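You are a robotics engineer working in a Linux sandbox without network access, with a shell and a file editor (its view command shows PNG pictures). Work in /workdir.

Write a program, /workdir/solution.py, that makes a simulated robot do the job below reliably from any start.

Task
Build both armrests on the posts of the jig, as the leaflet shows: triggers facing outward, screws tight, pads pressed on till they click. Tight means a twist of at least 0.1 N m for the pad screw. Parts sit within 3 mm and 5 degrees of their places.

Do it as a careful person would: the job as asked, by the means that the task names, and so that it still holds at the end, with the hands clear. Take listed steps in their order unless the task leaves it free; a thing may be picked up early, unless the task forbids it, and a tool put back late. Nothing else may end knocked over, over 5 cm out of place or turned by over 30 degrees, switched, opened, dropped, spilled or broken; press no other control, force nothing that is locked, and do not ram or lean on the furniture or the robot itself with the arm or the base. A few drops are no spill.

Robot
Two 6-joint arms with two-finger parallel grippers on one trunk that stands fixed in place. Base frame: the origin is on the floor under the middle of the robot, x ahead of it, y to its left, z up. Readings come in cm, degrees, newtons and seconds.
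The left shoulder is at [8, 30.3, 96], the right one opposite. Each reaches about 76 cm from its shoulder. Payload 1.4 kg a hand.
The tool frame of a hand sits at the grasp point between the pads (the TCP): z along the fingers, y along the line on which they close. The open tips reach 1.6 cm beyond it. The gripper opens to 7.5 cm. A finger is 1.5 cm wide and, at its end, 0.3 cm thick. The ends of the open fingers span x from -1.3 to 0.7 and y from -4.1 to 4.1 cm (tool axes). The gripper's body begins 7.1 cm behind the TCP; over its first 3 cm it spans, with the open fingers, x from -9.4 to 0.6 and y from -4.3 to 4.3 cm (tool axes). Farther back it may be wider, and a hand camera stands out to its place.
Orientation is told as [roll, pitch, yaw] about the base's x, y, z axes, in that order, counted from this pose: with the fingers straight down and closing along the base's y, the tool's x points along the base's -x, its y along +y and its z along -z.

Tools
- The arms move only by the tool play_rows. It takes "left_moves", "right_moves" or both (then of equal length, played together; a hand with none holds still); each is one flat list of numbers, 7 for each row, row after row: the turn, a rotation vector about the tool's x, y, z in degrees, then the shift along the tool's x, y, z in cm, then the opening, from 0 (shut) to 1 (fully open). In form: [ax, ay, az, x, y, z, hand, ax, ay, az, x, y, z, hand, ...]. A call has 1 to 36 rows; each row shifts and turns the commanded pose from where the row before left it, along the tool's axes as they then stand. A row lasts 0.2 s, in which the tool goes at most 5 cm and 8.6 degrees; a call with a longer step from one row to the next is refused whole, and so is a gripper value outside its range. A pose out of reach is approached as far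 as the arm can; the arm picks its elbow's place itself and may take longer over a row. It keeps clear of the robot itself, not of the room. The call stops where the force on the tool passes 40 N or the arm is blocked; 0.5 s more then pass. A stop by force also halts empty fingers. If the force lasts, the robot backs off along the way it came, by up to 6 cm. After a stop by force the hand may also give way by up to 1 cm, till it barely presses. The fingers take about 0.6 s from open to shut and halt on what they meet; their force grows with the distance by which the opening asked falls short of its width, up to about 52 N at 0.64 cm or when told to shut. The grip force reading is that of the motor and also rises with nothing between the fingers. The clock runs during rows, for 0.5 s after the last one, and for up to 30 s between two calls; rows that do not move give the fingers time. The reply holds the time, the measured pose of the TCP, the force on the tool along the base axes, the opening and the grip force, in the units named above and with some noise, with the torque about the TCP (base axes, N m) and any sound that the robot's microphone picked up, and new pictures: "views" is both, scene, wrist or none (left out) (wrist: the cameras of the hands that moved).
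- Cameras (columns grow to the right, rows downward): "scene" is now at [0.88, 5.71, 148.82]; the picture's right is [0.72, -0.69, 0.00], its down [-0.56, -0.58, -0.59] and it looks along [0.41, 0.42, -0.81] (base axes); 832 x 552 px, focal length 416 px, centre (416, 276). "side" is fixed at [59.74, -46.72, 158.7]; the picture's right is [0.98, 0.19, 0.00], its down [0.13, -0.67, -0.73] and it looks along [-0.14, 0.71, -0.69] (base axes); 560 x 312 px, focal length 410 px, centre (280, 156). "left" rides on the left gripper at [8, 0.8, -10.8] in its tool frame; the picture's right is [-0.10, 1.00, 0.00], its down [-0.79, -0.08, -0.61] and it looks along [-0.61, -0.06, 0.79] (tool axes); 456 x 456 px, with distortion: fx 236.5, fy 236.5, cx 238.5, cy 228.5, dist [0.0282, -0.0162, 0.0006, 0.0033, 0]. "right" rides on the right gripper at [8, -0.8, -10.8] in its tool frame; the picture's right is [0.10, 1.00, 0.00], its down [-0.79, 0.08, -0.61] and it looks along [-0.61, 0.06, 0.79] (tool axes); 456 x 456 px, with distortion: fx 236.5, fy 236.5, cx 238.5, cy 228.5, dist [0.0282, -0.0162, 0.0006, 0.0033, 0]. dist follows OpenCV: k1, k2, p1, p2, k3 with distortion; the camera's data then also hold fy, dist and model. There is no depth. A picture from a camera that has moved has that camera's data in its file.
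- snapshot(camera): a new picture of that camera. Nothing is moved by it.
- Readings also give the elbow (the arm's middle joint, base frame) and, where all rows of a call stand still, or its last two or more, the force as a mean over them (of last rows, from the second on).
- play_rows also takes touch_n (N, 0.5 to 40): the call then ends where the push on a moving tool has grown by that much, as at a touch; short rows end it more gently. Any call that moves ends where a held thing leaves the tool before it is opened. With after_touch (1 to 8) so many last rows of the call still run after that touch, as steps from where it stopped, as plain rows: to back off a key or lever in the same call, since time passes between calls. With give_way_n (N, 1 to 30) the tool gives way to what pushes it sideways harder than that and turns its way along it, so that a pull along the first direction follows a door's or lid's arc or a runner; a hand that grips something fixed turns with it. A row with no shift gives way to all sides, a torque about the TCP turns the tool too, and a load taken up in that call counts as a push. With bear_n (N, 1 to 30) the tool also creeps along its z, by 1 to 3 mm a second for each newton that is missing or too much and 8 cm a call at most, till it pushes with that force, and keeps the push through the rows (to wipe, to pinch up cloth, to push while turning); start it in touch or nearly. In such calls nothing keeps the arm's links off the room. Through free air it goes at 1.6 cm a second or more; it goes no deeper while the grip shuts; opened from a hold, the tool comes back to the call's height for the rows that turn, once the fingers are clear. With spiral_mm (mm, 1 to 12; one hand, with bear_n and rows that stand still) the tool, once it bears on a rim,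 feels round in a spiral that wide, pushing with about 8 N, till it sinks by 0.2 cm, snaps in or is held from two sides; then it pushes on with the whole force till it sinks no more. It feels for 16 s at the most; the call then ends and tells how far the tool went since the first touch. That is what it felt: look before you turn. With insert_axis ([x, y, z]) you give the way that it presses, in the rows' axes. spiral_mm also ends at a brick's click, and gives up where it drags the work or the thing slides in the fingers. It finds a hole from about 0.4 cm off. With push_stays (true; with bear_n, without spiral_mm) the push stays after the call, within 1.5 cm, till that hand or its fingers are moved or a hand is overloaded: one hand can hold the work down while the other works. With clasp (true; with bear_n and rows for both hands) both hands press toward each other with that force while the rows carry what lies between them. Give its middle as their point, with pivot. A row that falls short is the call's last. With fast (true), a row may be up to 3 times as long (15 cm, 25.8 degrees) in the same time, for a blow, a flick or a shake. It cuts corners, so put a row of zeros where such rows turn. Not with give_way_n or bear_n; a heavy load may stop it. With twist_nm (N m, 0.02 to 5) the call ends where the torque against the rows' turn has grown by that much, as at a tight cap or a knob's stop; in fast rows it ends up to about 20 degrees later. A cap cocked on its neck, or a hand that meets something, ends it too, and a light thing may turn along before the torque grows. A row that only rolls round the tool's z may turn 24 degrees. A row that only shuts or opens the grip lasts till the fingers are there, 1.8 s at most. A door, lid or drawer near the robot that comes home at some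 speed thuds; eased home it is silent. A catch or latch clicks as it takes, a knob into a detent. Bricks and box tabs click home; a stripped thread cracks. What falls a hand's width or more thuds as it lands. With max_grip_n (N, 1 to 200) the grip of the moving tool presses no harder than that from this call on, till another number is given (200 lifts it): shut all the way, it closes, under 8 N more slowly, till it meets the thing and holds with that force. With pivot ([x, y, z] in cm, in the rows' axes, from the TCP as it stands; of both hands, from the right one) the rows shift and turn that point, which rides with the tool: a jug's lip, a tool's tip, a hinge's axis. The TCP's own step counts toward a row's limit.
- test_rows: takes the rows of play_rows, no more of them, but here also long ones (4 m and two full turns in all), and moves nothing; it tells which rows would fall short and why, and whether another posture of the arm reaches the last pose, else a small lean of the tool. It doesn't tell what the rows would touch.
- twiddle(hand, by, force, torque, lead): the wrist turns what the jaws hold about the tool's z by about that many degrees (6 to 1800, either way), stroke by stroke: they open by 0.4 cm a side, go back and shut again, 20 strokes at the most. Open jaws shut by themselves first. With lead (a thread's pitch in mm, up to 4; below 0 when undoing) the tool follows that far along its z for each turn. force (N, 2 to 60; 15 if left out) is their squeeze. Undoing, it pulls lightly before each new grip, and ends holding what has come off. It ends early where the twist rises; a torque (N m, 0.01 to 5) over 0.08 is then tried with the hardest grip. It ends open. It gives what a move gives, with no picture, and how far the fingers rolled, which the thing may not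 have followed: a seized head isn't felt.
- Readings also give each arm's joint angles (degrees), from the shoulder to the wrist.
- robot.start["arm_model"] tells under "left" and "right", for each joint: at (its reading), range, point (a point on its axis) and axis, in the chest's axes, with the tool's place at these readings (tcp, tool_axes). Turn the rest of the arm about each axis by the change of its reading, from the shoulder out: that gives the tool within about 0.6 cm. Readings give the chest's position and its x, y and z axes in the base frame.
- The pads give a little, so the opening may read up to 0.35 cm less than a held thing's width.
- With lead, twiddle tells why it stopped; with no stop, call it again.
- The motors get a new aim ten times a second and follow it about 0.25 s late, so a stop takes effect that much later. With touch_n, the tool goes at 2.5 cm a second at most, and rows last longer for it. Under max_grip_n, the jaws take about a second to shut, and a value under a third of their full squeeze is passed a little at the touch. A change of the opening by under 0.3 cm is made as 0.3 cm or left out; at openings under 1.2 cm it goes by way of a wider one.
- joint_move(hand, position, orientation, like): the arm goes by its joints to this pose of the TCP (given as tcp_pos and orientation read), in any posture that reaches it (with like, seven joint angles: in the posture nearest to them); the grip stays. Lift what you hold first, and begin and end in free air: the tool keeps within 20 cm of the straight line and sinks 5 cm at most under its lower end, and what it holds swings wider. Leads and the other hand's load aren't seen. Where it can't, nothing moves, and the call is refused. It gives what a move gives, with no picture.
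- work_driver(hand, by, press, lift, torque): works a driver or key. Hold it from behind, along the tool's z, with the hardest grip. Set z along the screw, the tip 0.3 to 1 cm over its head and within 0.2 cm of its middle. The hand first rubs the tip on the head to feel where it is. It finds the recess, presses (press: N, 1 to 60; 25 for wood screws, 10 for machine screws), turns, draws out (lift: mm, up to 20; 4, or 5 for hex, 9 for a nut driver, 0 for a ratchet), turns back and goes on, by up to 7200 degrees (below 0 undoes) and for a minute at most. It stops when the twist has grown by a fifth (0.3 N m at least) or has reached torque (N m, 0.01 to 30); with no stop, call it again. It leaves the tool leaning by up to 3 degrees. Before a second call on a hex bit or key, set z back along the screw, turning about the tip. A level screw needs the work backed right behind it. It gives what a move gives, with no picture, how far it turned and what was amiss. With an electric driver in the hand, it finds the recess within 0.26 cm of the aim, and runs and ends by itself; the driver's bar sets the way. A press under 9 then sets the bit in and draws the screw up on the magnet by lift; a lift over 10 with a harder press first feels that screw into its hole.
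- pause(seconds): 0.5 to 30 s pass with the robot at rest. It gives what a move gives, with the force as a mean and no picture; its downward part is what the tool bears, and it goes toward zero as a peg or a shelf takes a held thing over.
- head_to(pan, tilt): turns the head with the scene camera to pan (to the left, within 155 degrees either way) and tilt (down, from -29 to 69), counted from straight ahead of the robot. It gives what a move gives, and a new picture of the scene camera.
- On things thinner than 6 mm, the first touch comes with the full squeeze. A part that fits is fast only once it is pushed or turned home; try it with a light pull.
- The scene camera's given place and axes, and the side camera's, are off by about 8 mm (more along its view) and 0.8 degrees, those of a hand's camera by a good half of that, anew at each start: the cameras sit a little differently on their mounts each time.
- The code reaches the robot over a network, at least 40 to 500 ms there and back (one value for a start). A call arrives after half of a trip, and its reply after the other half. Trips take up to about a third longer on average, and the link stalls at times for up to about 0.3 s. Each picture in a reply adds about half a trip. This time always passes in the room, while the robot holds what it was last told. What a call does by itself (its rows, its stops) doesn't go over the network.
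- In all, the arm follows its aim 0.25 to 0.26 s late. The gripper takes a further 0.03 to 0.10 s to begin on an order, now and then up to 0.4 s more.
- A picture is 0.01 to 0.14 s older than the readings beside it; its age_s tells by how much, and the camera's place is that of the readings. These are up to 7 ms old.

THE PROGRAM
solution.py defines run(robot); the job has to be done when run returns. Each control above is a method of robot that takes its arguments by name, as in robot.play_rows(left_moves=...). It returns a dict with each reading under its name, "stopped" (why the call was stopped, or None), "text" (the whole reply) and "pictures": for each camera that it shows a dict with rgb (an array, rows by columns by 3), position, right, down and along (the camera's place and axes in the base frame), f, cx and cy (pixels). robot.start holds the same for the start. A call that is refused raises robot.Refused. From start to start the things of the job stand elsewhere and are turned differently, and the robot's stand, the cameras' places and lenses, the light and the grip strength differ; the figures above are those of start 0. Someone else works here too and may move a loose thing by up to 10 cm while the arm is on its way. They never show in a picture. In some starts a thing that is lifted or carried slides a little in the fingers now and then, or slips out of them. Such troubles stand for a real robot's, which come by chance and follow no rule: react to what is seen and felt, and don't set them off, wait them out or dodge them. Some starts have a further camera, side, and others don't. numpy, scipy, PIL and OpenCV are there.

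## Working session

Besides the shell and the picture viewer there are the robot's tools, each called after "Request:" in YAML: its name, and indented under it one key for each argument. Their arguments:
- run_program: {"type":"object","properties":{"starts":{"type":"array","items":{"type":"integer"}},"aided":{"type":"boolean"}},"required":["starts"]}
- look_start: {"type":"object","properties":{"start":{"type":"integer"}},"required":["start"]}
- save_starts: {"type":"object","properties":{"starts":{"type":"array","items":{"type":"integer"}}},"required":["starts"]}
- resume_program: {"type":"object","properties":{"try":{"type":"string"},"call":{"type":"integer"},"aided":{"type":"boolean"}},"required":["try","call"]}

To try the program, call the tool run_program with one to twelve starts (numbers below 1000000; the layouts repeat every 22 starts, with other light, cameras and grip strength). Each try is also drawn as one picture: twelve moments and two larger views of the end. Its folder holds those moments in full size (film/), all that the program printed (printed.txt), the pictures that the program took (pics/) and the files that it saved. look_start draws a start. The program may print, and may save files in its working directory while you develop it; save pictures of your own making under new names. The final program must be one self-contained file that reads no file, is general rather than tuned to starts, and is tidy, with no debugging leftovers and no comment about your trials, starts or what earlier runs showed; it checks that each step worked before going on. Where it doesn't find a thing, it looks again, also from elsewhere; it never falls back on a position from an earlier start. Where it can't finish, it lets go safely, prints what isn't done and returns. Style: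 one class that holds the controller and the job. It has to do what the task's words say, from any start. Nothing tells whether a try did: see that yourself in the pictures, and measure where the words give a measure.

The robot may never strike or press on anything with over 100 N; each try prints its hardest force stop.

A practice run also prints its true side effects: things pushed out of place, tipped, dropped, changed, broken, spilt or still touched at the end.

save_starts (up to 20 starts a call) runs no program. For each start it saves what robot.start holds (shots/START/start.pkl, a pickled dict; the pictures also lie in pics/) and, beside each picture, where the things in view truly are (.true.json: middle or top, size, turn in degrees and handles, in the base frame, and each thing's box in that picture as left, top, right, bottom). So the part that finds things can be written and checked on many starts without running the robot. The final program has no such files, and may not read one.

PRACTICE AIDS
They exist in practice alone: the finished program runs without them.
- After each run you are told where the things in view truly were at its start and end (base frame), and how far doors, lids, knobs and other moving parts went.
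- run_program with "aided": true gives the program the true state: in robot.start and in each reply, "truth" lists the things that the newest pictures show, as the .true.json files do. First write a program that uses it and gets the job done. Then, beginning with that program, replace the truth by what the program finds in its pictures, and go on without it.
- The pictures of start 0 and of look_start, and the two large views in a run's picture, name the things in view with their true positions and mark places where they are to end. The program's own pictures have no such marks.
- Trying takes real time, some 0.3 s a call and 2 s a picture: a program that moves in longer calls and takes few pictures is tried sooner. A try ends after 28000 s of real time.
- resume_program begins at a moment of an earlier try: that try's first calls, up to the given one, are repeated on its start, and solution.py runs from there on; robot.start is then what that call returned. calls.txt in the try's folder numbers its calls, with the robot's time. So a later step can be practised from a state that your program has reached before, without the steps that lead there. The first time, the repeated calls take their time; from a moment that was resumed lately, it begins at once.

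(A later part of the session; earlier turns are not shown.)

```bash
cd /workdir && python3 sm.py 060 | cut -c1-220 | head -150; wc -l src/*
```

```text
060_7: inv60 G sc>~ coR1/34 co> stop@133(6 (right hand): the held thing left the tool; the comma) 
   !!133 the column is not in the fingers
   coR1/30 trR3/59 tr> trL2/38 spL1/33 spR1/25 pl> tip@367 stop@386(4 (right hand): the held thing left the tool; the comma) 
   !!386 the plate is not in the fingers
   plR1/35 plR1/22 scL1/35(@485 0.69 0.21 0.71) scL2/44(@531 0.70 0.21 0.77) sc>~ sc> sc> scR1/40 scR1/36 T1 T1 T1 T1 pa> stop@844(7 (left hand): the held thing left the tool; the comman) 
   !!844 the pad is not in the fingers
   paR1/26 snap@882 paL1/30 snap@926 DONE @929 t=2712 real=2653 cpu=262
060_12: inv36 G sp>~ co> coR1/28 co> coR1/32 trR4/67 tr> trR2/35 spR1/29 spR1/37 plR1/35 plR1/29 sc> scL1/29 sc>~ sc> scR1/33 sc> stop@564(8 (right hand): the held thing left the tool; the comma) 
   !!564 the screw is not in the fingers
   scR1/45(@613 0.71 0.23 0.66) scR1/44 T1 T1 T1 T1 pa> paR1/30 snap@899 paR1/33 stop@942(6 (right hand): the arm was blocked (hand on something ) stop@945(6 (right hand): the arm was blocked (hand on something ) stop@94
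060_14: inv38 G sc>~ stop@47(1 (left hand): the held thing left the tool; the comman) 
   !!48 the screw is not in the fingers
   coL1/28 coR1/29 trR1/33 trL1/27 spL1/28 spR1/28(@249 0.93 0.12 0.07) plL2/45 pl> tip@307 pl> tip@334 plR1/35(@382 0.95 0.12 0.04) scR1/26 scL1/27(@439 0.63 0.21 0.73) sc> 
   !!468 no grasp brings the screw to its place
   scL1/23(@494 0.73 0.25 0.65) 
   !!496 no grasp brings the screw to its place
   
   !!500 no grasp brings the screw to its place
   
   !!503 no grasp brings the screw to its place
   HALTED @503 t=1522 real=1406 cpu=222
060_15: inv42 G sc>~ coR1/44 co> coR1/38 trR1/30 trL2/47 spL5/111 spR11/234 pl> tip@603 plR1/31 plL3/49 sc>~ sc> scL1/20 sc> scR1/29 scR1/34 scR1/47 T1 T1 T1 T1 paL1/29 snap@1124 paR1/28 snap@1162 DONE @1165 t=2906 real=
060_17: inv41 G sp> coL1/30 co>~ coR2/41 trR1/29 tr> trL1/26 spR1/32 spL1/33 pl> tip@303 plR1/30 plL2/42 sc> scR4/80 sc> sc>~ scR3/64 scR1/20(@603 0.76 0.21 0.74) sc> scL2/33 stop@686(2 (right hand): the arm was blocked;
060_18: inv75 G sc>~ coL1/28 
   !!162 no column was found
   co>~ coL1/32 trL1/23 tr> trL3/49 
   !!312 the left arm was stopped: out of reach
   spL1/28 spL1/21 stop@378(6 (left hand): the held thing left the tool; the comman) 
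   !!378 the plate is not in the fingers
   pl>~ 
   !!389 the plate is not in the fingers
   pl>~ plL1/32 plL1/38 sc> 
   !!488 the left arm was stopped: out of reach
   HALTED @488 t=1678 real=1363 cpu=174
060_19: stop@23(34 (right hand): the force on the tool passed its limit) 
   !!23 the right arm was stopped: stopped in row 34 (right hand): the force on the tool passed it
   inv112 co>~ co> coR1/29 coL1/34 tr>~ 
   !!235 the trigger is no longer where it was
   trR3/54 tr> trL1/29 spR1/28 spR4/94 plL1/24 plR1/39 scR1/20 scL1/44 sc> sc> scR1/43 scR1/41 stop@763(10 (right hand): the arm was blocked; the commanded pos) stop@764(2 (right hand): the arm was blocked; the commanded
   !!764 the right arm was stopped: stopped in row 2 (right hand): the arm was blocked; the command
   stop@766(8 (right hand): the arm was blocked; the commanded pose) stop@767(1 (right hand): the arm was blocked; the commanded pose) 
   !!767 the right arm was stopped: stopped in row 1 (right hand): the arm was blocked; the command
   stop@768(9 (right hand): the arm was blocked; the commanded pose) stop@769(2 (right hand): the arm was blocked; the commanded pose) 
   !!769 the right arm was stopped: stopped in row 2 (right hand): the arm was blocked; the command
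   HALTED @769 t=2297 real=2012 cpu=232
060_20: inv30 coR1/26 coL1/28 trR2/32 
   !!126 the trigger is no longer where it was
   
   !!146 a straight move is out of reach
   
   !!147 the trigger is not in the fingers
   trR1/50 spR1/42 spR3/79 plR1/44 plR1/39 scR1/42 sc> scR1/19(@496 0.75 0.27 0.94) sc> scL1/24 scR1/41 T1 stop@735(1 (right hand): the arm was blocked; the commanded pose) stop@738(1 (right hand): the arm was blocked; t
060_21: inv87 G sc>~ coL1/25 G sc> N@128 co> coL1/30 trL1/26 tr> trL1/30 spL1/33 spL1/37 plL1/28(@366 0.93 0.12 -0.02) plL2/45 sc> sc> scL2/56 scL12/211 
   !!877 the screw does not go in
   
   !!1053 the screw does not go in
   scL2/53(@1117 0.80 0.24 0.69) 
   !!1119 no grasp brings the screw to its place
   
   !!1122 no grasp brings the screw to its place
   
   !!1125 no grasp brings the screw to its place
   HALTED @1125 t=2682 real=2855 cpu=333
060_26: inv57 coL2/39 co>~ coR1/32 trL1/20 tr> trR1/35 spR1/24 spL1/27 plL1/36 plR2/43 sc> sc> sc> 
   !!700 the screw does not go in
   
   !!767 no grasp brings the screw to its place
   scL1/35(@805 0.79 0.23 0.79) scL1/42(@849 0.54 0.25 0.81) scL1/32 
   !!971 no grasp brings the screw to its place
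   
   !!1126 no grasp brings the screw to its place
   
   !!1204 no grasp brings the screw to its place
   HALTED @1204 t=4385 real=3607 cpu=530
   211 src/a_geo.py
   150 src/b1_shapes.py
    89 src/b2_models.py
   268 src/b3_vision.py
   155 src/b4_detect.py
   341 src/c_motion.py
   321 src/d_look.py
    94 src/e_plan.py
   443 src/f_job.py
   159 src/g_main.py
  2231 total
```

```bash
cd /workdir && cat mk.py && cat src/g_main.py src/e_plan.py
```

```text
"""Builds final.py from src/, without the development notes."""
import ast,glob,re
src=''.join(open(f).read() for f in sorted(glob.glob('/workdir/src/*.py')))
tree=ast.parse(src);lines=src.split('\n');drop=set()
for n in ast.walk(tree):
    if isinstance(n,ast.Expr) and isinstance(n.value,ast.Call) and isinstance(n.value.func,ast.Attribute) and n.value.func.attr in('note','checkpoint'):
        drop|=set(range(n.lineno-1,n.end_lineno))
body='\n'.join(l for k,l in enumerate(lines) if k not in drop).rstrip('\n')
head='''"""Builds both armrests on the posts of the jig.

The head camera finds the jig and the parts, and pictures of the jig calibrate the arms and their cameras. One hand
brings each part to its seat while the cameras of both hands watch it. The electric driver tightens the screws till its
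clutch clicks, and the pads are pressed on till they snap home.
"""
'''
out=head+body+'\n\n\ndef run(robot):\n    ArmrestBuilder(robot).run()\n'
compile(out,'final.py','exec');open('/workdir/final.py','w').write(out);print(len(out.split('\n')),'lines')

    # ------------------------------------------------------------ the job

    def lacking(self, kind):
        """How many parts of a kind are still to be mounted."""
        return PARTS[kind].count - sum(part.kind == kind for post in self.posts for part in post.parts.values())

    def take_inventory(self):
        """Find all loose parts; a screw may also lie in a plate."""
        self.survey()
        for kind in ('column', 'pad', 'plate', 'trigger', 'spring'):
            self.locate(kind, self.lacking(kind))
        if not self.locate('screw', self.lacking('screw'), sweep=False):
            riders = 0
            for plate in self.loose('plate'):
                view, plate = self.look_at(plate)
                riders += bool(plate and self.rider(view, plate))
            if not self.locate('screw', self.lacking('screw') - riders):
                self.doubtful = self.loose('plate')
        self.things = [thing for thing in self.things if thing.sure or not thing.loose]
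        self.counted = True

    def rider(self, view, plate):
        """The end of a plate near which a screw lies in it, or 0."""
        if sum(thing.sure for thing in self.loose('screw')) >= self.lacking('screw') or plate.tries > 4:
            return 0
        strength, place = clutter(view, plate, [thing for thing in self.things if thing is not plate])
        self.note('clutter', strength, place, pictures=[(view, [plate])])
        return np.copysign(1, place) if strength > 0.14 or plate in self.doubtful else 0

    def gather(self, step):
        """Bring those parts of later steps into the open that the growing armrests would put out of reach."""
        for thing in [thing for thing in self.things if thing.loose and thing.sure and thing.tries < 3]:
            before = STEPS[:STEPS.index(thing.kind)]
            if step not in before or thing not in self.things or norm(thing.pose[:2, 3] - self.jig.pose[:2, 3]) > 28:
                continue
            present, grasps = self.things, list(twisted_grasps(thing))
            self.things = [other for other in present if not (other.loose and other.kind in before)] + [
                part for post in self.posts for kind, part in post.plan.items() if kind in before]
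            later = self.pick_costs(thing, grasps).min()
            self.things = present
            if later > 1.3 and later > self.pick_costs(thing, grasps).min() + 0.3:
                self.note('GATHER', thing.kind, thing.pose[:2, 3], later)
                self.carry(*self.look_at(thing), False)

    def carry(self, view, thing, direct=True):
        """Take a part that a view has just shown one move nearer to its seat."""
        if thing is None:
            raise Trouble('a part is no longer where it was')
        thing.tries += 1
        end = self.rider(view, thing) if thing.kind == 'plate' and direct else 0
        move = self.choose_move(thing, self.open_seats(thing.kind), direct and not end)
        self.note('MOVE', thing.kind, thing.pose[:2, 3], move.arm.name, move.cost, move.seat and (move.seat.post.side, move.seat.name), bool(move.grasp.twists), inverse(move.arm, thing.pose @ move.grasp.approach), inverse(move.arm, move.target @ move.grasp.pose))
        self.pick(move.arm, thing, move.grasp)
        if move.seat:
            self.insert(move.arm, move.seat, move.grasp.release)
            return
        if end:
            self.doubtful = [plate for plate in self.doubtful if plate is not thing]
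            self.tip_out(move.arm, end, move.target[:3, 3])
        self.put_down(move.arm, move.target)
        if end:
            self.survey()
            self.locate('screw', self.lacking('screw'), sweep=False)

    def free_hands(self):
        """Draw the hands back from whatever they are near, and put away what they hold."""
        for arm in self.arms.values():
            for _ in range(5):
                if self.clearance(arm, self.joints(arm), partner=False) < 1:
                    higher = inverse(arm, shift(z=2) @ self.tool(arm))
                    self.drive(arm, [higher if joint_room(higher) > 0 else self.joints(arm) - [0, 2, 0, 0, 0, 0]], learn=0)
        for arm in self.arms.values():
            if arm.held and arm.width < 0.25:
                self.lose(arm)
            elif arm.held is self.driver is not None:
                self.stow_driver(arm)
            elif arm.held:
                self.park(self.other(arm))
                self.set_aside(arm)

    def mount(self, kind):
        self.gather(kind)
        self.carry(*self.find(kind))

    def press_pad(self, post):
        self.press_home(post.parts['pad'])
        post.tight.add('pad')

    def tighten(self):
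        """Drive home all screws that are not yet tight."""
        screws = [(post, hole) for post in self.posts for hole in holes(post) if hole not in post.tight]
        arm = self.draw_driver([self.seats('bit', *screw) for screw in screws])
        for post, hole in screws:
            for _ in range(3):
                seats = self.seats('bit', post, hole)
                seat = seats[self.best_pose(arm, [seat.host.pose @ seat.offset for seat in seats], seats[0].part.entry + 1.5)]
                self.set_bit(arm, seat)
                if self.run_screw(arm, seat):
                    post.tight.add(hole)
                    self.note('TIGHT', post.side, hole)
                    break
            else:
                raise Trouble('a screw does not come tight')
        self.stow_driver(arm)

    def to_do(self):
        """What is left of the job, in the leaflet's order: for each step its name and the action that takes it further."""
        if not self.posts:
            return [('find the jig and build the armrests', self.set_up)]
        steps = [('find the parts', self.take_inventory)] * (not self.counted)
        for kind in STEPS:
            if kind == 'pad':
                steps += [('tighten the screws', self.tighten)] * any(set(holes(post)) - post.tight for post in self.posts)
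                steps += [('press a pad home', partial(self.press_pad, post)) for post in self.posts if 'pad' in set(post.parts) - post.tight]
            if self.open_seats(kind):
                steps.append(('mount a %s' % kind, partial(self.mount, kind)))
        return steps + [('take the hands clear', partial(self.park, *self.arms.values()))] * any(map(self.astir, self.arms.values()))

    def progress(self):
        return sum(len(post.parts) + len(post.tight) for post in self.posts)

    def build(self):
        """Work through the steps; after a setback, tidy up, look at the bench anew and go on."""
        best, idle, upset = 0, 0, False
        while self.to_do() and idle < 24 and self.setbacks < 9:
            name, action = self.to_do()[0]
            try:
                if upset and self.posts:
                    self.free_hands()
                upset = False
                action()
            except (Trouble, self.robot.Refused) as trouble:
                print('Setback while trying to %s: %s' % (name, trouble))
                self.note('TROUBLE', trouble)
                self.setbacks, self.counted, upset = self.setbacks + 1, False, True
            self.checkpoint('%04d' % self.n)
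            idle += 1
            if self.progress() > best:
                best, idle, self.setbacks = self.progress(), 0, 0

    def run(self):
        try:
            self.build()
        finally:
            left = [name for name, _ in self.to_do()]
            if left:
                self.let_go()
            print('Not done: %s.' % '; '.join(left) if left else 'Both armrests are built.')

    def let_go(self):
        """Put away what the hands hold and take them clear; failing that, open them where they are."""
        for _ in range(2):
            try:
                self.free_hands()
                self.park(*self.arms.values())
                return
            except (Trouble, self.robot.Refused) as trouble:
                print('Setback while letting go: %s' % trouble)

    # ------------------------------------------------------------ choosing grasps

    def grasp_costs(self, arm, thing, tools, openings, rise):
        """The cost of each tool pose at a thing, to be reached from rise above; infinite where it is impossible."""
        low, high = inverse(arm, tools), inverse(arm, shift(z=rise) @ tools)
        room = np.minimum(joint_room(low), joint_room(high))
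        costs = np.full(room.shape, np.inf)
        for opening in np.unique(openings):
            chosen = np.argwhere((room > 0) & (np.asarray(openings) == opening))
            for k in range(0, len(chosen), 150):
                at = tuple(chosen[k:k + 150].T)
                gap = self.clearance(arm, low[at], opening, [thing], table=False, load=False, partner=False)
                bare, tight = gap.copy(), abs(gap + 0.18) <= 0.3
                if tight.any():
                    bare[tight] = self.clearance(arm, low[at][tight], opening, [thing], table=False, load=False, partner=False, spare=0.6)
                tips = apply(tools[at], FINGER[:, :3])[..., 2].min(-1) - TABLE
                tilt = np.degrees(np.arccos(-tools[at][:, 2, 2]))
                cost = (0.08 * np.maximum(12 - room[at], 0) + 1.5 * np.maximum(0.9 - gap, 0) + 8 * np.maximum(0.12 - gap, 0)
                        + 0.04 * np.maximum(62 - high[at][:, 2], 0) + 0.02 * np.maximum(tilt - 25, 0) + 0.003 * abs(low[at][:, 5]))
                costs[at] = np.where((bare > 0.12) & (tips > 0.03), cost, np.inf)
        return costs

    def pick_costs(self, thing, grasps):
        """The cost of taking a thing from where it lies, for each arm (rows) and grasp (columns)."""
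        tools = thing.pose @ np.array([grasp.approach for grasp in grasps])
        level = np.where(abs(tools[:, 2, 1]) < 0.1, [grasp.cost for grasp in grasps], np.inf)
        return np.array([level + self.grasp_costs(arm, thing, tools, [grasp.opening for grasp in grasps], 3.5) for arm in self.arms.values()])

    def put_costs(self, arm, thing, poses, grasps, rise, release=False):
        """The cost of holding a thing at each pose (rows) with each grasp (columns)."""
        tools = shift(z=[release * grasp.release for grasp in grasps]) @ (np.array(poses)[:, None] @ [grasp.pose for grasp in grasps])
        return self.grasp_costs(arm, thing, tools, [grasp.width + 0.9 for grasp in grasps], rise)

    def best_pose(self, arm, poses, rise):
        """The index of the pose to which the arm best brings what it holds."""
        costs = self.put_costs(arm, arm.held, poses, [grasp(inv(arm.grip), arm.width)], rise)[:, 0]
        if not np.isfinite(costs.min()):
            raise Trouble('the %s cannot be brought to a place' % arm.held.kind)
        return costs.argmin()

    def staging_poses(self, thing):
        """Poses on free parts of the table where a thing can be put down to be gripped anew."""
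        rest = RESTS[thing.kind][0][0]
        yaws = np.arange(0, 360, 15 if thing.kind == 'screw' else 30)
        spheres, boxes = box_beads(BOXES[thing.kind]), self.obstacles([thing])
        spots = []
        for x, y in itertools.product(np.arange(-32, -4, 4), np.arange(-28, 29, 4)):
            spot = apply(self.jig.pose, [x, y, 0])
            poses = flat(spot[0], spot[1], yaws) @ rest
            gaps = box_gap(place_beads(poses, spheres), *boxes)
            if spot[0] > 26 and (x < -16 or abs(y) > 20) and gaps.max() > 2.5:
                spots.append((min(gaps.mean(), 6), spot, poses[gaps > 2.5]))
        chosen = []
        for _, spot, poses in sorted(spots, key=first, reverse=True):
            if all(norm(spot - taken) > 7 for taken, _ in chosen):
                chosen.append((spot, poses))
        if not chosen:
            raise Trouble('there is no room to put a %s down' % thing.kind)
        return np.concatenate([poses for _, poses in chosen])

    def choose_move(self, thing, seats, direct=True):
        """The first carry of the cheapest way to one of the seats: arm, grasp, and the seat or a pose on the table."""
        grasps, arms = GRASPS[thing.kind], list(self.arms.values())
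        pairs = list(itertools.product(arms, grasps))

        def table(poses, *rise):
            return np.hstack([self.put_costs(arm, thing, poses, grasps, *rise) for arm in arms])

        targets = [seat.host.pose @ seat.offset for seat in seats]
        picks, puts = self.pick_costs(thing, grasps).ravel(), 2 * table(targets, PARTS[thing.kind].entry + 1.5, True)
        picks += self.random.uniform(0, min(0.6 * self.setbacks, 2), len(picks))
        options = picks + puts + (0 if direct else np.inf)
        if not options.min() < puts.min() + 3:
            stages = self.staging_poses(thing)
            staged = table(stages, 3.5)
            again = staged + [grasp.cost for _, grasp in pairs]
            onward = (again + puts.min(0)).min(1)
            onward = np.minimum(onward, 3 + (again + (staged + onward[:, None]).min(0)).min(1))
            if picks.min() > 1.2:
                rough = list(twisted_grasps(thing))
                costs = self.pick_costs(thing, rough)
                best = [np.unravel_index(k, costs.shape) for k in np.argsort(costs.ravel())[:12]]
                pairs += [(arms[a], rough[g]) for a, g in best]
                picks = np.r_[picks, [costs[at] + 0.5 for at in best]]
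                staged = np.hstack([staged] + [self.put_costs(arms[a], thing, stages, [rough[g]], 3.5) for a, g in best])
                options = np.pad(options, ((0, 0), (0, len(best))), constant_values=np.inf)
            options = np.vstack([options, picks + staged + onward[:, None] + 3])
            targets += list(stages)
        if not np.isfinite(options.min()):
            raise Trouble('no grasp brings the %s to its place' % thing.kind)
        row, column = np.unravel_index(options.argmin(), options.shape)
        return Record(arm=pairs[column][0], grasp=pairs[column][1], target=targets[row],
                      seat=seats[row] if row < len(seats) else None, cost=options.min())
```

```bash
cd /workdir && cat src/f_job.py
```

```text
    # ------------------------------------------------------------ handling parts

    def find(self, kind):
        """A loose part of this kind, and the close view in which it has just been seen."""
        for _ in range(6):
            if not any(thing.sure for thing in self.loose(kind)):
                self.survey()
                self.locate(kind, 1)
            known = [thing for thing in self.loose(kind) if thing.sure]
            if not known:
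                break
            view, thing = self.look_at(min(known, key=lambda thing: thing.tries))
            if thing:
                return view, thing
        raise Trouble('no %s was found' % kind)

    def pick(self, arm, thing, grasp):
        kind = thing.kind
        self.park(self.other(arm))
        above = inverse(arm, shift(z=3.5) @ thing.pose @ grasp.approach)
        arm.opening = next((opening for opening in (7.5, 6, 4.5, 3) if opening > grasp.opening
                            and self.clearance(arm, above, opening) > 1), grasp.opening)
        view = self.go_and_look(arm, above)
        others = [t for t in self.things if t is not thing]
        options = []
        for pose in [thing.pose] + [pose for _, pose in detect(view, kind, others, thing.pose[:3, 3], 1.5, int(kind in SHINY), 9)]:
            part = resting(kind, shift(*(pose - thing.pose)[:2, 3]) @ thing.pose, 0.5, 3)
            view.hand.step = np.zeros(6)
            seen, share = fit([(view, part)], others + [part], (4, 3, 2, 2), 5)[0]
            options.append((share if seen > 5 else 0.5, world(part), view.hand.step))
        share, pose, view.hand.step = max(options, key=first)
        self.note('pre-grasp', np.array([o[0] for o in options]), pose[:3,3]-thing.pose[:3,3], view.hand.step, pictures=[(view, [body(kind, pose)])])
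        if share < 0.5:
            self.forget(thing)
            raise Trouble('the %s is no longer where it was' % kind)
        thing.pose = pose
        self.trust(arm, view.hand)
        goal = thing.pose @ grasp.approach
        self.jaws(arm, grasp.opening)
        self.line(arm, shift(z=0.6) @ goal)
        self.settle(arm, goal, FINGERTIPS, -0.12, 0.12, 0.08)
        miss = to_step(inv(self.tool(arm)) @ goal)
        self.jaws(arm, 0, PARTS[kind].squeeze)
        arm.held, arm.grip, arm.grip_width = thing, from_step(miss * [1, 0, 1, 0, 1, 0]) @ inv(grasp.pose), grasp.width
        arm.first_grip = arm.grip
        self.note('gripped', miss, arm.width, self.reply[arm.name + '_grasp_force'])
        self.line(arm, shift(z=3.5) @ goal, learn=0)
        if grasp.twists:
            arm.grip_width = max(arm.width, 0.7 if kind == 'screw' else grasp.width - 0.25)
        self.check_grip(arm)

    def check_grip(self, arm):
        if arm.width < 0.25:
            self.lose(arm)
        if abs(arm.width - arm.grip_width + 0.1) > 0.4:
            raise Trouble('the %s is not in the fingers as it should be' % arm.held.kind)

    def release(self, arm, way):
        """Open the fingers a little and draw the hand back."""
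        arm.held = None
        self.jaws(arm, arm.width + 0.9)
        self.line(arm, shift(*way) @ self.tool(arm), learn=0, hold=2)

    def put_down(self, arm, pose):
        goal = pose @ inv(arm.grip)
        goal = shift(z=max(0, TABLE + 0.06 - apply(goal, FINGER[:, :3])[:, 2].min())) @ goal
        self.travel(arm, shift(z=3) @ goal)
        self.line(arm, shift(z=0.4) @ goal)
        self.settle(arm, goal, FINGERTIPS, 0.1, 0.5, 0.2)
        height = apply(self.tool(arm), FINGERTIPS)[2] - apply(goal, FINGERTIPS)[2]
        self.probe(arm, FINGERTIPS, height + 0.1, height - 0.2)
        arm.held.pose, arm.held.distance = pose, np.inf
        self.release(arm, [0, 0, 3.5])

    def set_aside(self, arm):
        """Put what the hand holds back on the table, with the hand turned as it was at the pick."""
        stages = self.staging_poses(arm.held)
        spheres = box_beads(BOXES[arm.held.kind])
        now, then = (place_beads(stages[0] @ inv(arm.first_grip) @ grip, spheres)[:, 2].min() for grip in (arm.grip, arm.first_grip))
        stages, arm.grip = shift(z=max(then - now, 0)) @ stages, arm.first_grip
        self.put_down(arm, stages[self.best_pose(arm, shift(z=0.3) @ stages, 3.2)])

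    def tip_out(self, arm, end, away):
        """Tilt the held plate over a free spot, clear of a place, so that what lies in it slides off one end."""
        stages = self.staging_poses(arm.held)
        stages = stages[norm(stages[:, :2, 3] - away[:2]) > 10]
        options, boxes = [], self.obstacles([arm.held])
        for side, low in itertools.product((1, -1), repeat=2):
            corner = shift(2 * side, 7 * low)
            tilts = np.array([shift(z=0.7) @ shift(x=2 * side) @ rot(X, -low * angle) @ rot(Y, side * min(angle, 18)) @ inv(corner)
                              for angle in range(0, 61, 10)])
            poses = stages[:, None] @ tilts
            costs = self.put_costs(arm, arm.held, poses.reshape(-1, 4, 4), [grasp(inv(arm.grip), arm.width)], 1).reshape(len(stages), -1)
            room = box_gap(np.c_[apply(stages, [0, 3 * low, 0.5]), np.zeros(len(stages))][:, None], *boxes)
            for path, cost in zip(poses, costs.max(1) + (low != end) + 0.2 * np.maximum(9 - room, 0) + self.random.uniform(0, 0.6, len(stages))):
                options.append((cost, path @ inv(arm.grip)))
        for cost, path in sorted(options, key=first)[:40]:
            if np.isfinite(cost) and self.clearance(arm, inverse(arm, path), partner=False).min() > 0.4:
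                self.travel(arm, shift(z=2.5) @ path[0])
                self.drive(arm, inverse(arm, path).repeat(2, 0), learn=0)
                self.play(arm, [arm.aim + (-1) ** k * np.array([0, 0, 0, 1.5, 1.5, 4]) for k in range(8)] + [arm.aim], hold=3)
                self.note('tipped', cost, arm.held.pose[:3, 3])
                self.line(arm, shift(z=1) @ path[-1], learn=0)
                return
        raise Trouble('there is no room to tip the plate out')

    def post_observer(self, arm, seat):
        """Bring the other hand's camera to where it best adds to what this hand's camera tells of the held part."""
        observer, part, marks = self.other(arm), arm.held, np.array(PARTS[arm.held.kind].marks)
        observer.opening = FULL_OPENING
        hands, parts = self.robot_bodies()
        parts = [piece for piece in parts if hands[arm.name] in lineage(piece)]

        def telling(viewer, q):
            camera = body('block', forward(viewer, q) @ viewer.mount)
            blockers = [piece for piece in parts if piece.kind != 'camera' or viewer is observer]
            return information(Record(**{**vars(viewer.lens), 'camera': camera, 'robot_parts': blockers}), part, self.things)

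        def doubt(q):
            covariance = np.linalg.inv(own + telling(observer, q))
            levers = np.vstack([np.c_[np.eye(3), np.radians(np.cross(np.eye(3), mark)).T] for mark in marks])
            return np.diag(levers @ covariance @ levers.T) @ np.tile([1, 1, 0.3], len(marks))

        own = telling(arm, self.joints(arm)) + np.diag(np.array([0.3, 0.3, 0.3, 4, 4, 4]) ** -2.0)
        for near, far in ((13, 22), (20, 34)):
            options, rays = self.viewpoints(observer, apply(world(part), marks.mean(0)), near, far, clear=False)
            steep = unit(rays)[:, 2]
            good = (steep > 0.2) & (norm(options - self.joints(observer)) > 25)
            for height in (seat.part.stand, seat.part.entry + 3.5):
                good &= self.apart(observer, options, inverse(arm, self.over(arm, seat, height))) > 1.5
            merits = [doubt(q) * (1 + 6 * max(seat.part.steep - rise, 0)) for q, rise in zip(options[good][:70], steep[good])]
            for goal in options[good][np.argsort(merits)[:25 * (len(merits) > 3)].astype(int)]:
                if self.route(observer, goal, 0):
                    self.travel(observer, goal)
                    return

    def measure(self, arm, host):
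        """Find from both hands' cameras how the held part sits in the fingers, and where the hand is against the host."""
        views = self.views(arm, self.other(arm))
        hand = views[0].hand
        grip, doubt, pivot = arm.grip, GRIP_DOUBT, shift(*FINGERTIPS)
        if arm.held.kind in SHINY:
            # Coils and threads look alike along their axis, so there the grip is reckoned from how it was at the pick.
            grip = grip @ shift(z=(apply(inv(grip), FINGERTIPS) - apply(inv(arm.first_grip), FINGERTIPS))[2])
            doubt, pivot = AXIAL_GRIP_DOUBT, pivot @ rot(Y, np.degrees(np.arctan2(grip[0, 2], grip[2, 2])))
        held = loosened(arm.held.kind, grip, doubt, pivot, hand)
        fixed = [thing for thing in self.things if not thing.loose and thing.kind in ('jig', 'column', 'trigger', 'plate', 'holder')]
        bodies = [thing if thing is self.jig else loosened(thing.kind, thing.usual, SEAT_DOUBT, thing.usual @ shift(*PARTS[thing.kind].middle))
                  for thing in fixed]
        fingers = [part for part in views[1].robot_parts if part.kind == 'finger' and part.parent is hand]
        others = bodies + [held] + [thing for thing in self.things if thing not in fixed + [arm.held]]
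        fit([(views[1], item) for item in bodies], others, (4, 3), 4)
        carried = [(view, held) for view in views] + [(views[1], finger) for finger in fingers]
        search(carried + [(views[0], item) for item in bodies], others, [hand, held.parent])
        results = fit(carried + [(view, item) for view in views for item in bodies], others, (3, 3, 2, 2))
        self.note('measured', results[:4], held.parent.step, hand.step, views[1].hand.step, bodies[fixed.index(host)].parent and bodies[fixed.index(host)].parent.step,
                  pictures=[(view, bodies + [held] + fingers) for view in views])
        for thing, item in zip(fixed, bodies):
            thing.pose = world(item)
        arm.grip = inv(world(hand)) @ world(held)
        for view in views:
            self.trust(view.arm, view.hand)
        arm.held.pose = world(held)

    def miss(self, arm, seat):
        """Where the leading point of the held part is, counted from its place."""
        mark = PARTS[arm.held.kind].marks[0]
        return apply(inv(seat.host.pose) @ self.tool(arm) @ arm.grip, mark) - apply(seat.offset, mark)

    def over(self, arm, seat, height, aside=(0, 0)):
        """The tool pose that holds the part over its seat."""
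        return seat.host.pose @ shift(*aside, height) @ seat.offset @ inv(arm.grip)

    def tip(self, arm):
        return apply(arm.grip, PARTS[arm.held.kind].marks[0])

    def hover(self, arm, seat, height, aside=(0, 0), highest=0.7, lowest=0.12, looks=4):
        """Bring the held part, by eye, to where a dip of the shoulder lands it at this height over its seat."""
        part = seat.part
        for _ in range(looks):
            self.settle(arm, self.over(arm, seat, height, aside), self.tip(arm), lowest, highest, part.aim, 4, part.turn)
            self.measure(arm, seat.host)
            self.note('hover', self.miss(arm, seat), to_step(inv(seat.host.pose @ seat.offset) @ arm.held.pose)[3:])
            if self.settle(arm, self.over(arm, seat, height, aside), self.tip(arm), lowest - 0.07, highest + 0.2, 1.25 * part.aim, 0, 1.5 * part.turn):
                return

    def approach(self, arm, seat):
        """Carry the held part to just over its seat, with the other hand's camera looking on."""
        self.travel(arm, self.over(arm, seat, seat.part.entry + 1.5))
        self.check_grip(arm)
        self.post_observer(arm, seat)
        self.measure(arm, seat.host)
        self.line(arm, self.over(arm, seat, seat.part.entry + 0.7))

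    def feel_about(self, arm, seat):
        """Places round a seat's middle to try in turn; every few tries the onlooking camera moves to a new spot."""
        for count, aside in enumerate(SEARCH):
            if count % 3 == 2:
                self.post_observer(arm, seat)
                self.measure(arm, seat.host)
            yield aside

    def enter(self, arm, seat, release=None):
        """Feel the held part into the mouth of its seat, and on to the height at which it is to be let go, if one is given."""
        part = seat.part
        self.approach(arm, seat)
        for aside in self.feel_about(arm, seat):
            self.hover(arm, seat, part.mouth, aside, 0.7 + part.entry - part.mouth, 0.12 + part.entry - part.mouth)
            height = self.miss(arm, seat)[2]
            self.probe(arm, self.tip(arm), height - part.mouth + 0.33, height - part.entry - 0.1)
            self.note('probed', self.miss(arm, seat))
            if self.miss(arm, seat)[2] < part.mouth - 0.16:
                if release and self.miss(arm, seat)[2] > release + 0.1:
                    self.probe(arm, self.tip(arm), self.miss(arm, seat)[2] - release, 0)
                if not release or self.miss(arm, seat)[2] < release + 0.25:
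                    return
            self.hoist(arm, self.tip(arm), part.entry + 0.45 - self.miss(arm, seat)[2])
        raise Trouble('the %s does not go in' % arm.held.kind)

    def seat_pad(self, arm, seat):
        """Hook the pad's pocket over one corner of the plate, draw it against the plate's end and side, and level it."""
        def askew(side, end, roll, pitch, across, along, height=0):
            return (seat.host.pose @ seat.offset @ shift(-1.9 * side, 7 * end, 1.1 + height) @ rot(Y, side * roll) @ rot(X, -end * pitch)
                    @ shift(side * (1.9 + across), end * (along - 7)) @ inv(arm.grip))

        self.approach(arm, seat)
        corners = sorted(itertools.product((1, -1), repeat=2), key=lambda signs: -joint_room(inverse(arm, askew(*signs, 6, 2.5, 0, 0, 0.9))))
        for side, end in corners:
            point, axes = self.tip(arm), (seat.host.pose @ seat.offset)[:3, :3] * [side, end, 1]
            self.line(arm, askew(side, end, 6, 2.5, 0.3, 0.3, 0.9))
            self.settle(arm, askew(side, end, 6, 2.5, 0.3, 0.3), point, 0.6, 1.1, 0.08, 4, 0.6)
            for pose, force in (((6, 2.5, 0.3, 0.3), [0, 0, -3]), ((6, 2.5, 0.3, 0), [0, -3, -2.5]), ((6, 0, 0.3, 0), [0, -2.5, -3]),
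                                ((6, 0, 0, 0), [-4, 0, -3]), ((0, 0, 0, 0, -0.5), [-3, 0, -5]), ((0, 0, 0, 0, -0.9), [0, 0, -6])):
                self.lean(arm, askew(side, end, *pose), point, axes @ force)
            self.lean(arm, self.tool(arm), point, [0, 0, -1], 2)
            self.measure(arm, seat.host)
            self.note('pad', self.misfit(arm.held, seat))
            if self.misfit(arm.held, seat)[1] < 0.55:
                return
            self.line(arm, self.over(arm, seat, seat.part.entry + 0.8), learn=0)
            self.check_grip(arm)
            self.measure(arm, seat.host)
        raise Trouble('the pad does not go onto its plate')

    def press_home(self, pad):
        """Press on the middle of a pad with shut fingers, harder each time, till it clicks."""
        top, options = apply(pad.pose, [0, 0, PAD_HEIGHT]), []
        tools = np.array([pinch(*top, heading, tilt) for heading in range(-80, 81, 10) for tilt in range(0, 61, 4)])
        for arm in self.arms.values():
            for tool, cost in zip(tools, self.grasp_costs(arm, pad, tools, 0, 2.5)):
                if np.isfinite(cost):
                    q = inverse(arm, tool)
                    way = apply(tool, FINGER_ENDS) - link_poses(arm, q)[2][:3, 3]
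                    force = np.r_[way[:2] / max(-way[2], norm(way[:2]) / 0.4), -1]
                    options.append((cost + 30 * abs(self.lead(arm, q, (FINGER_ENDS, force))).max(), arm, tool, force))
        if not options:
            raise Trouble('no hand reaches the top of the pad')
        cost, arm, tool, force = min(options, key=first)
        self.note('press', cost, arm.name, inverse(arm, tool), force)
        self.park(self.other(arm))
        self.travel(arm, shift(z=2.5) @ tool)
        self.jaws(arm, 0, 20)
        self.line(arm, shift(z=-0.2) @ tool, learn=0)
        for newtons in (18, 22, 26, 30, 34, 38):
            self.bear(arm, inverse(arm, tool), FINGER_ENDS, 5)
            self.lean(arm, tool, FINGER_ENDS, newtons * force, 4, 2)
            self.note('  pressed', newtons, apply(self.tool(arm), FINGER_ENDS) - apply(tool, FINGER_ENDS), self.reply[arm.name + '_wrist_force'])
            self.lean(arm, tool, FINGER_ENDS, [0, 0, -3], 3, 0)
            if self.heard('snap'):
                break
        self.line(arm, shift(z=2.5) @ tool, learn=0)
        if not self.heard('snap'):
            raise Trouble('the pad did not click')

    def heard(self, word):
        return any(word in sound for sound in self.sounds)

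    def insert(self, arm, seat, release):
        """Put the held part into its seat and let go of it."""
        thing, self.sounds = arm.held, []
        if thing.kind == 'pad':
            self.seat_pad(arm, seat)
        else:
            self.enter(arm, seat, release)
        if thing.kind == 'column':
            self.slide_down(arm, seat)
        elif thing.kind == 'plate':
            self.hover(arm, seat, 0.35, highest=0.13, lowest=-0.13, looks=6)
        self.note('down', self.miss(arm, seat))
        self.release(arm, [0, 0, 3.5])
        thing.pose, thing.loose = seat.host.pose @ shift(z=seat.part.stand) @ seat.offset, False
        share = self.inspect(thing, arm)
        self.note('INSERTED', thing.kind, share, self.misfit(thing, seat))
        found = to_step(inv(seat.host.pose @ seat.offset) @ thing.pose)
        thing.pose = thing.usual = seat.host.pose @ seat.offset @ from_step(found * [1, 1, 0, 0, 0, 1] * (thing.kind in ('trigger', 'plate'))) @ shift(z=seat.part.stand)
        seat.post.parts[seat.name] = thing

    def misfit(self, thing, seat):
        """How far the marks of a part lie beside their places at the most, and how far over them."""
        marks = PARTS[thing.kind].marks
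        misses = apply(inv(seat.host.pose) @ thing.pose, marks) - apply(seat.offset, marks)
        return np.array([norm(misses[:, :2]).max(), misses[:, 2].max()])

    def inspect(self, thing, arm):
        """Find where a part has come to rest on the jig; returns how much of its outline is seen there."""
        views = self.views(arm, self.other(arm))
        part = loosened(thing.kind, thing.pose, [0.3, 0.3, 0.5, 4, 4, 4], thing.pose @ shift(*PARTS[thing.kind].middle))
        fixed = [t for t in self.things if not t.loose and t.kind in ('jig', 'column', 'trigger', 'plate') and t is not thing]
        others = [part] + [t for t in self.things if t is not thing]
        results = fit([(view, item) for item in [part] + fixed for view in views], others, (5, 4, 3, 2, 2), 3)[:2]
        self.note('inspected', results, part.parent.step, pictures=[(view, [part]) for view in views])
        thing.pose = world(part)
        return results[:, 0] @ results[:, 1] / max(results[:, 0].sum(), 1)

    def seats(self, kind, post, hole=0):
        """The poses in which a part may go onto a post; hole tells a screw's place along the column's top."""
        height, yaws = SEATS[kind]
        if kind == 'column':
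            host, offsets = self.jig, [shift(0, 7 * post.side, height) @ rot(Z, 90 * post.side)]
        else:
            host = {**post.plan, **post.parts}['plate' if kind == 'pad' else 'column']
            height -= post.driven.get(hole, 0)
            offsets = [shift(1.35 * (kind == 'trigger'), hole, height) @ rot(Z, yaw) for yaw in yaws]
        return [Record(post=post, name=hole or kind, part=PARTS[kind], host=host, offset=offset) for offset in offsets]

    def open_seats(self, kind):
        """The seats that a part of this kind may take next. Of a post's screws the far one comes first, so no hand passes over one."""
        seats = []
        for post in self.posts:
            for name in [name for name in (holes(post) if kind == 'screw' else [kind]) if name not in post.parts][:1]:
                seats += self.seats(kind, post, name if kind == 'screw' else 0)
        return seats

    # ------------------------------------------------------------ the driver

    def draw_driver(self, screws):
        """Take the driver from its holder, with the arm and the grasp that reach all screws; each is a list of seats."""
        grasps = GRASPS['driver']

        def costs(arm):
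            return self.put_costs(arm, self.driver, [self.driver.pose], grasps, 7.5)[0] + sum(
                self.put_costs(arm, self.driver, [seat.host.pose @ seat.offset for seat in seats], grasps, 2.5).min(0) for seats in screws)

        cost, arm, grasp = min(((cost, arm, grasp.pose) for arm in self.arms.values() for cost, grasp in zip(costs(arm), grasps)), key=first)
        if not np.isfinite(cost):
            raise Trouble('no grasp of the driver reaches all screws')
        self.park(self.other(arm))
        arm.opening = FULL_OPENING
        view = self.go_and_look(arm, self.driver.pose @ grasp @ shift(z=-6))
        foot = body('block', self.holder.pose, sigma=[0.6, 0.6, 0.05, 0.1, 0.1, 2])
        pair = [body('driver', DRIVER_STOWED, foot), body('holder', np.eye(4), foot)]
        results = fit([(view, item) for item in pair], pair, (6, 4, 3, 2, 2), 10)
        self.note('driver', cost, results, foot.step, view.hand.step, pictures=[(view, pair[::-1])])
        if results[0, 1] < 0.5:
            raise Trouble('the driver is not in its holder')
        self.driver.pose, self.holder.pose = map(world, pair)
        self.holder.usual = self.holder.pose
        self.trust(arm, view.hand)
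        goal = self.driver.pose @ grasp
        self.line(arm, goal)
        self.settle(arm, goal, FINGERTIPS, -0.15, 0.15, 0.08)
        self.jaws(arm, 0)
        start, arm.aim = self.tool(arm), arm.read.copy()
        arm.held, arm.grip, arm.grip_width = self.driver, inv(start) @ self.driver.pose, grasps[0].width
        self.note('gripped', to_step(inv(goal) @ start), arm.width)
        self.check_grip(arm)
        for rise in range(1, 9):
            self.line(arm, shift(z=rise) @ start, learn=0)
            self.note('  drawn', rise, to_step(inv(self.holder.pose) @ self.driver.pose), self.reply[arm.name + '_wrist_force'])
            if self.tool(arm)[2, 3] < start[2, 3] + rise - 2.5:
                raise Trouble('the driver sticks in its holder')
        return arm

    def set_bit(self, arm, seat):
        """Put the bit into a screw's recess."""
        self.approach(arm, seat)
        for aside in self.feel_about(arm, seat):
            self.hover(arm, seat, seat.part.mouth, aside, lowest=0.2)
            height = self.miss(arm, seat)[2]
            self.probe(arm, self.tip(arm), height - seat.part.stand + 0.15, height - seat.part.entry - 0.1)
            self.measure(arm, seat.host)
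            miss = self.miss(arm, seat)
            self.note('bit', miss)
            if norm(miss[:2] - aside) < 0.17 and miss[2] < seat.part.mouth - 0.16:
                return
            self.hoist(arm, self.tip(arm), seat.part.entry + 0.5 - miss[2])
        raise Trouble('the bit does not find the screw')

    def run_screw(self, arm, seat):
        """Press the driver on till its clutch clicks; returns whether the screw is tight."""
        start, height = self.tool(arm), self.miss(arm, seat)[2]
        force, most, heights, twists, self.sounds = 11.0, 15.0, [], [], []
        self.bear(arm, inverse(arm, start), self.tip(arm), 6)
        for _ in range(30):
            q = inverse(arm, shift(z=max(self.miss(arm, seat)[2] - height, -1.4)) @ start)
            while self.bear(arm, q, self.tip(arm), force)['stopped'] and force > 8:
                force = most = force - 0.75
            reply = self.call('pause', seconds=2)
            heights.append(self.miss(arm, seat)[2])
            twists.append(reply[arm.name + '_moment'][2])
            self.note('  run', force, self.miss(arm, seat), twists[-1], reply[arm.name + '_wrist_force'])
            if self.heard('click') or len(heights) > 8 and heights[-9] - heights[-1] < 0.04:
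                break
            if len(heights) > 1 and heights[-2] - heights[-1] < 0.08:
                force = min(force + 0.75, most)
        twisted = self.heard('click') or np.mean(twists[-3:]) - np.percentile(twists, 10) > 0.22
        self.bear(arm, q, self.tip(arm), 3)
        # The twist that is left in the bit wedges it in the recess.
        centre = apply(self.tool(arm), self.tip(arm))
        unwound = shift(*centre) @ rot(Z, 8) @ shift(*-centre) @ self.tool(arm)
        self.line(arm, unwound, learn=0, push=(self.tip(arm), [0, 0, -3]))
        self.measure(arm, seat.host)
        miss = self.miss(arm, seat)
        self.note('run', twisted, miss, self.reply[arm.name + '_moment'])
        seated = norm(miss[:2]) < 0.25
        if seated:
            seat.post.driven[seat.name] = np.clip(seat.part.stand - miss[2] + seat.post.driven.get(seat.name, 0), 0, 0.75)
        for turn in (0, 5, -5, 10):
            self.line(arm, shift(z=2.5) @ shift(*centre) @ rot(Z, turn) @ shift(*-centre) @ unwound, learn=0)
            self.note('  out', self.miss(arm, seat))
            if self.miss(arm, seat)[2] > miss[2] + 1.2:
                return twisted and seated and seat.post.driven[seat.name] > 0.42
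        raise Trouble('the bit sticks in the screw')

    def slide_down(self, arm, seat):
        """Let the held part slide down its guide till it stops."""
        for _ in range(12):
            height = self.miss(arm, seat)[2]
            self.line(arm, self.over(arm, seat, max(height - 1, -0.2)), step=0.3, learn=0.3 * (height > 1), push=(self.tip(arm), [0, 0, -0.5]))
            self.note('  slid', self.miss(arm, seat), self.reply[arm.name + '_wrist_force'])
            if self.miss(arm, seat)[2] > height - 0.05:
                return

    def stow_driver(self, arm):
        seat = Record(part=PARTS['driver'], host=self.holder, offset=DRIVER_STOWED)
        self.enter(arm, seat)
        self.slide_down(arm, seat)
        self.note('stowed', self.miss(arm, seat))
        arm.held = None
        self.jaws(arm, FULL_OPENING)
        self.line(arm, self.tool(arm) @ shift(z=-6), learn=0)
        self.driver.pose = self.holder.pose @ DRIVER_STOWED
```

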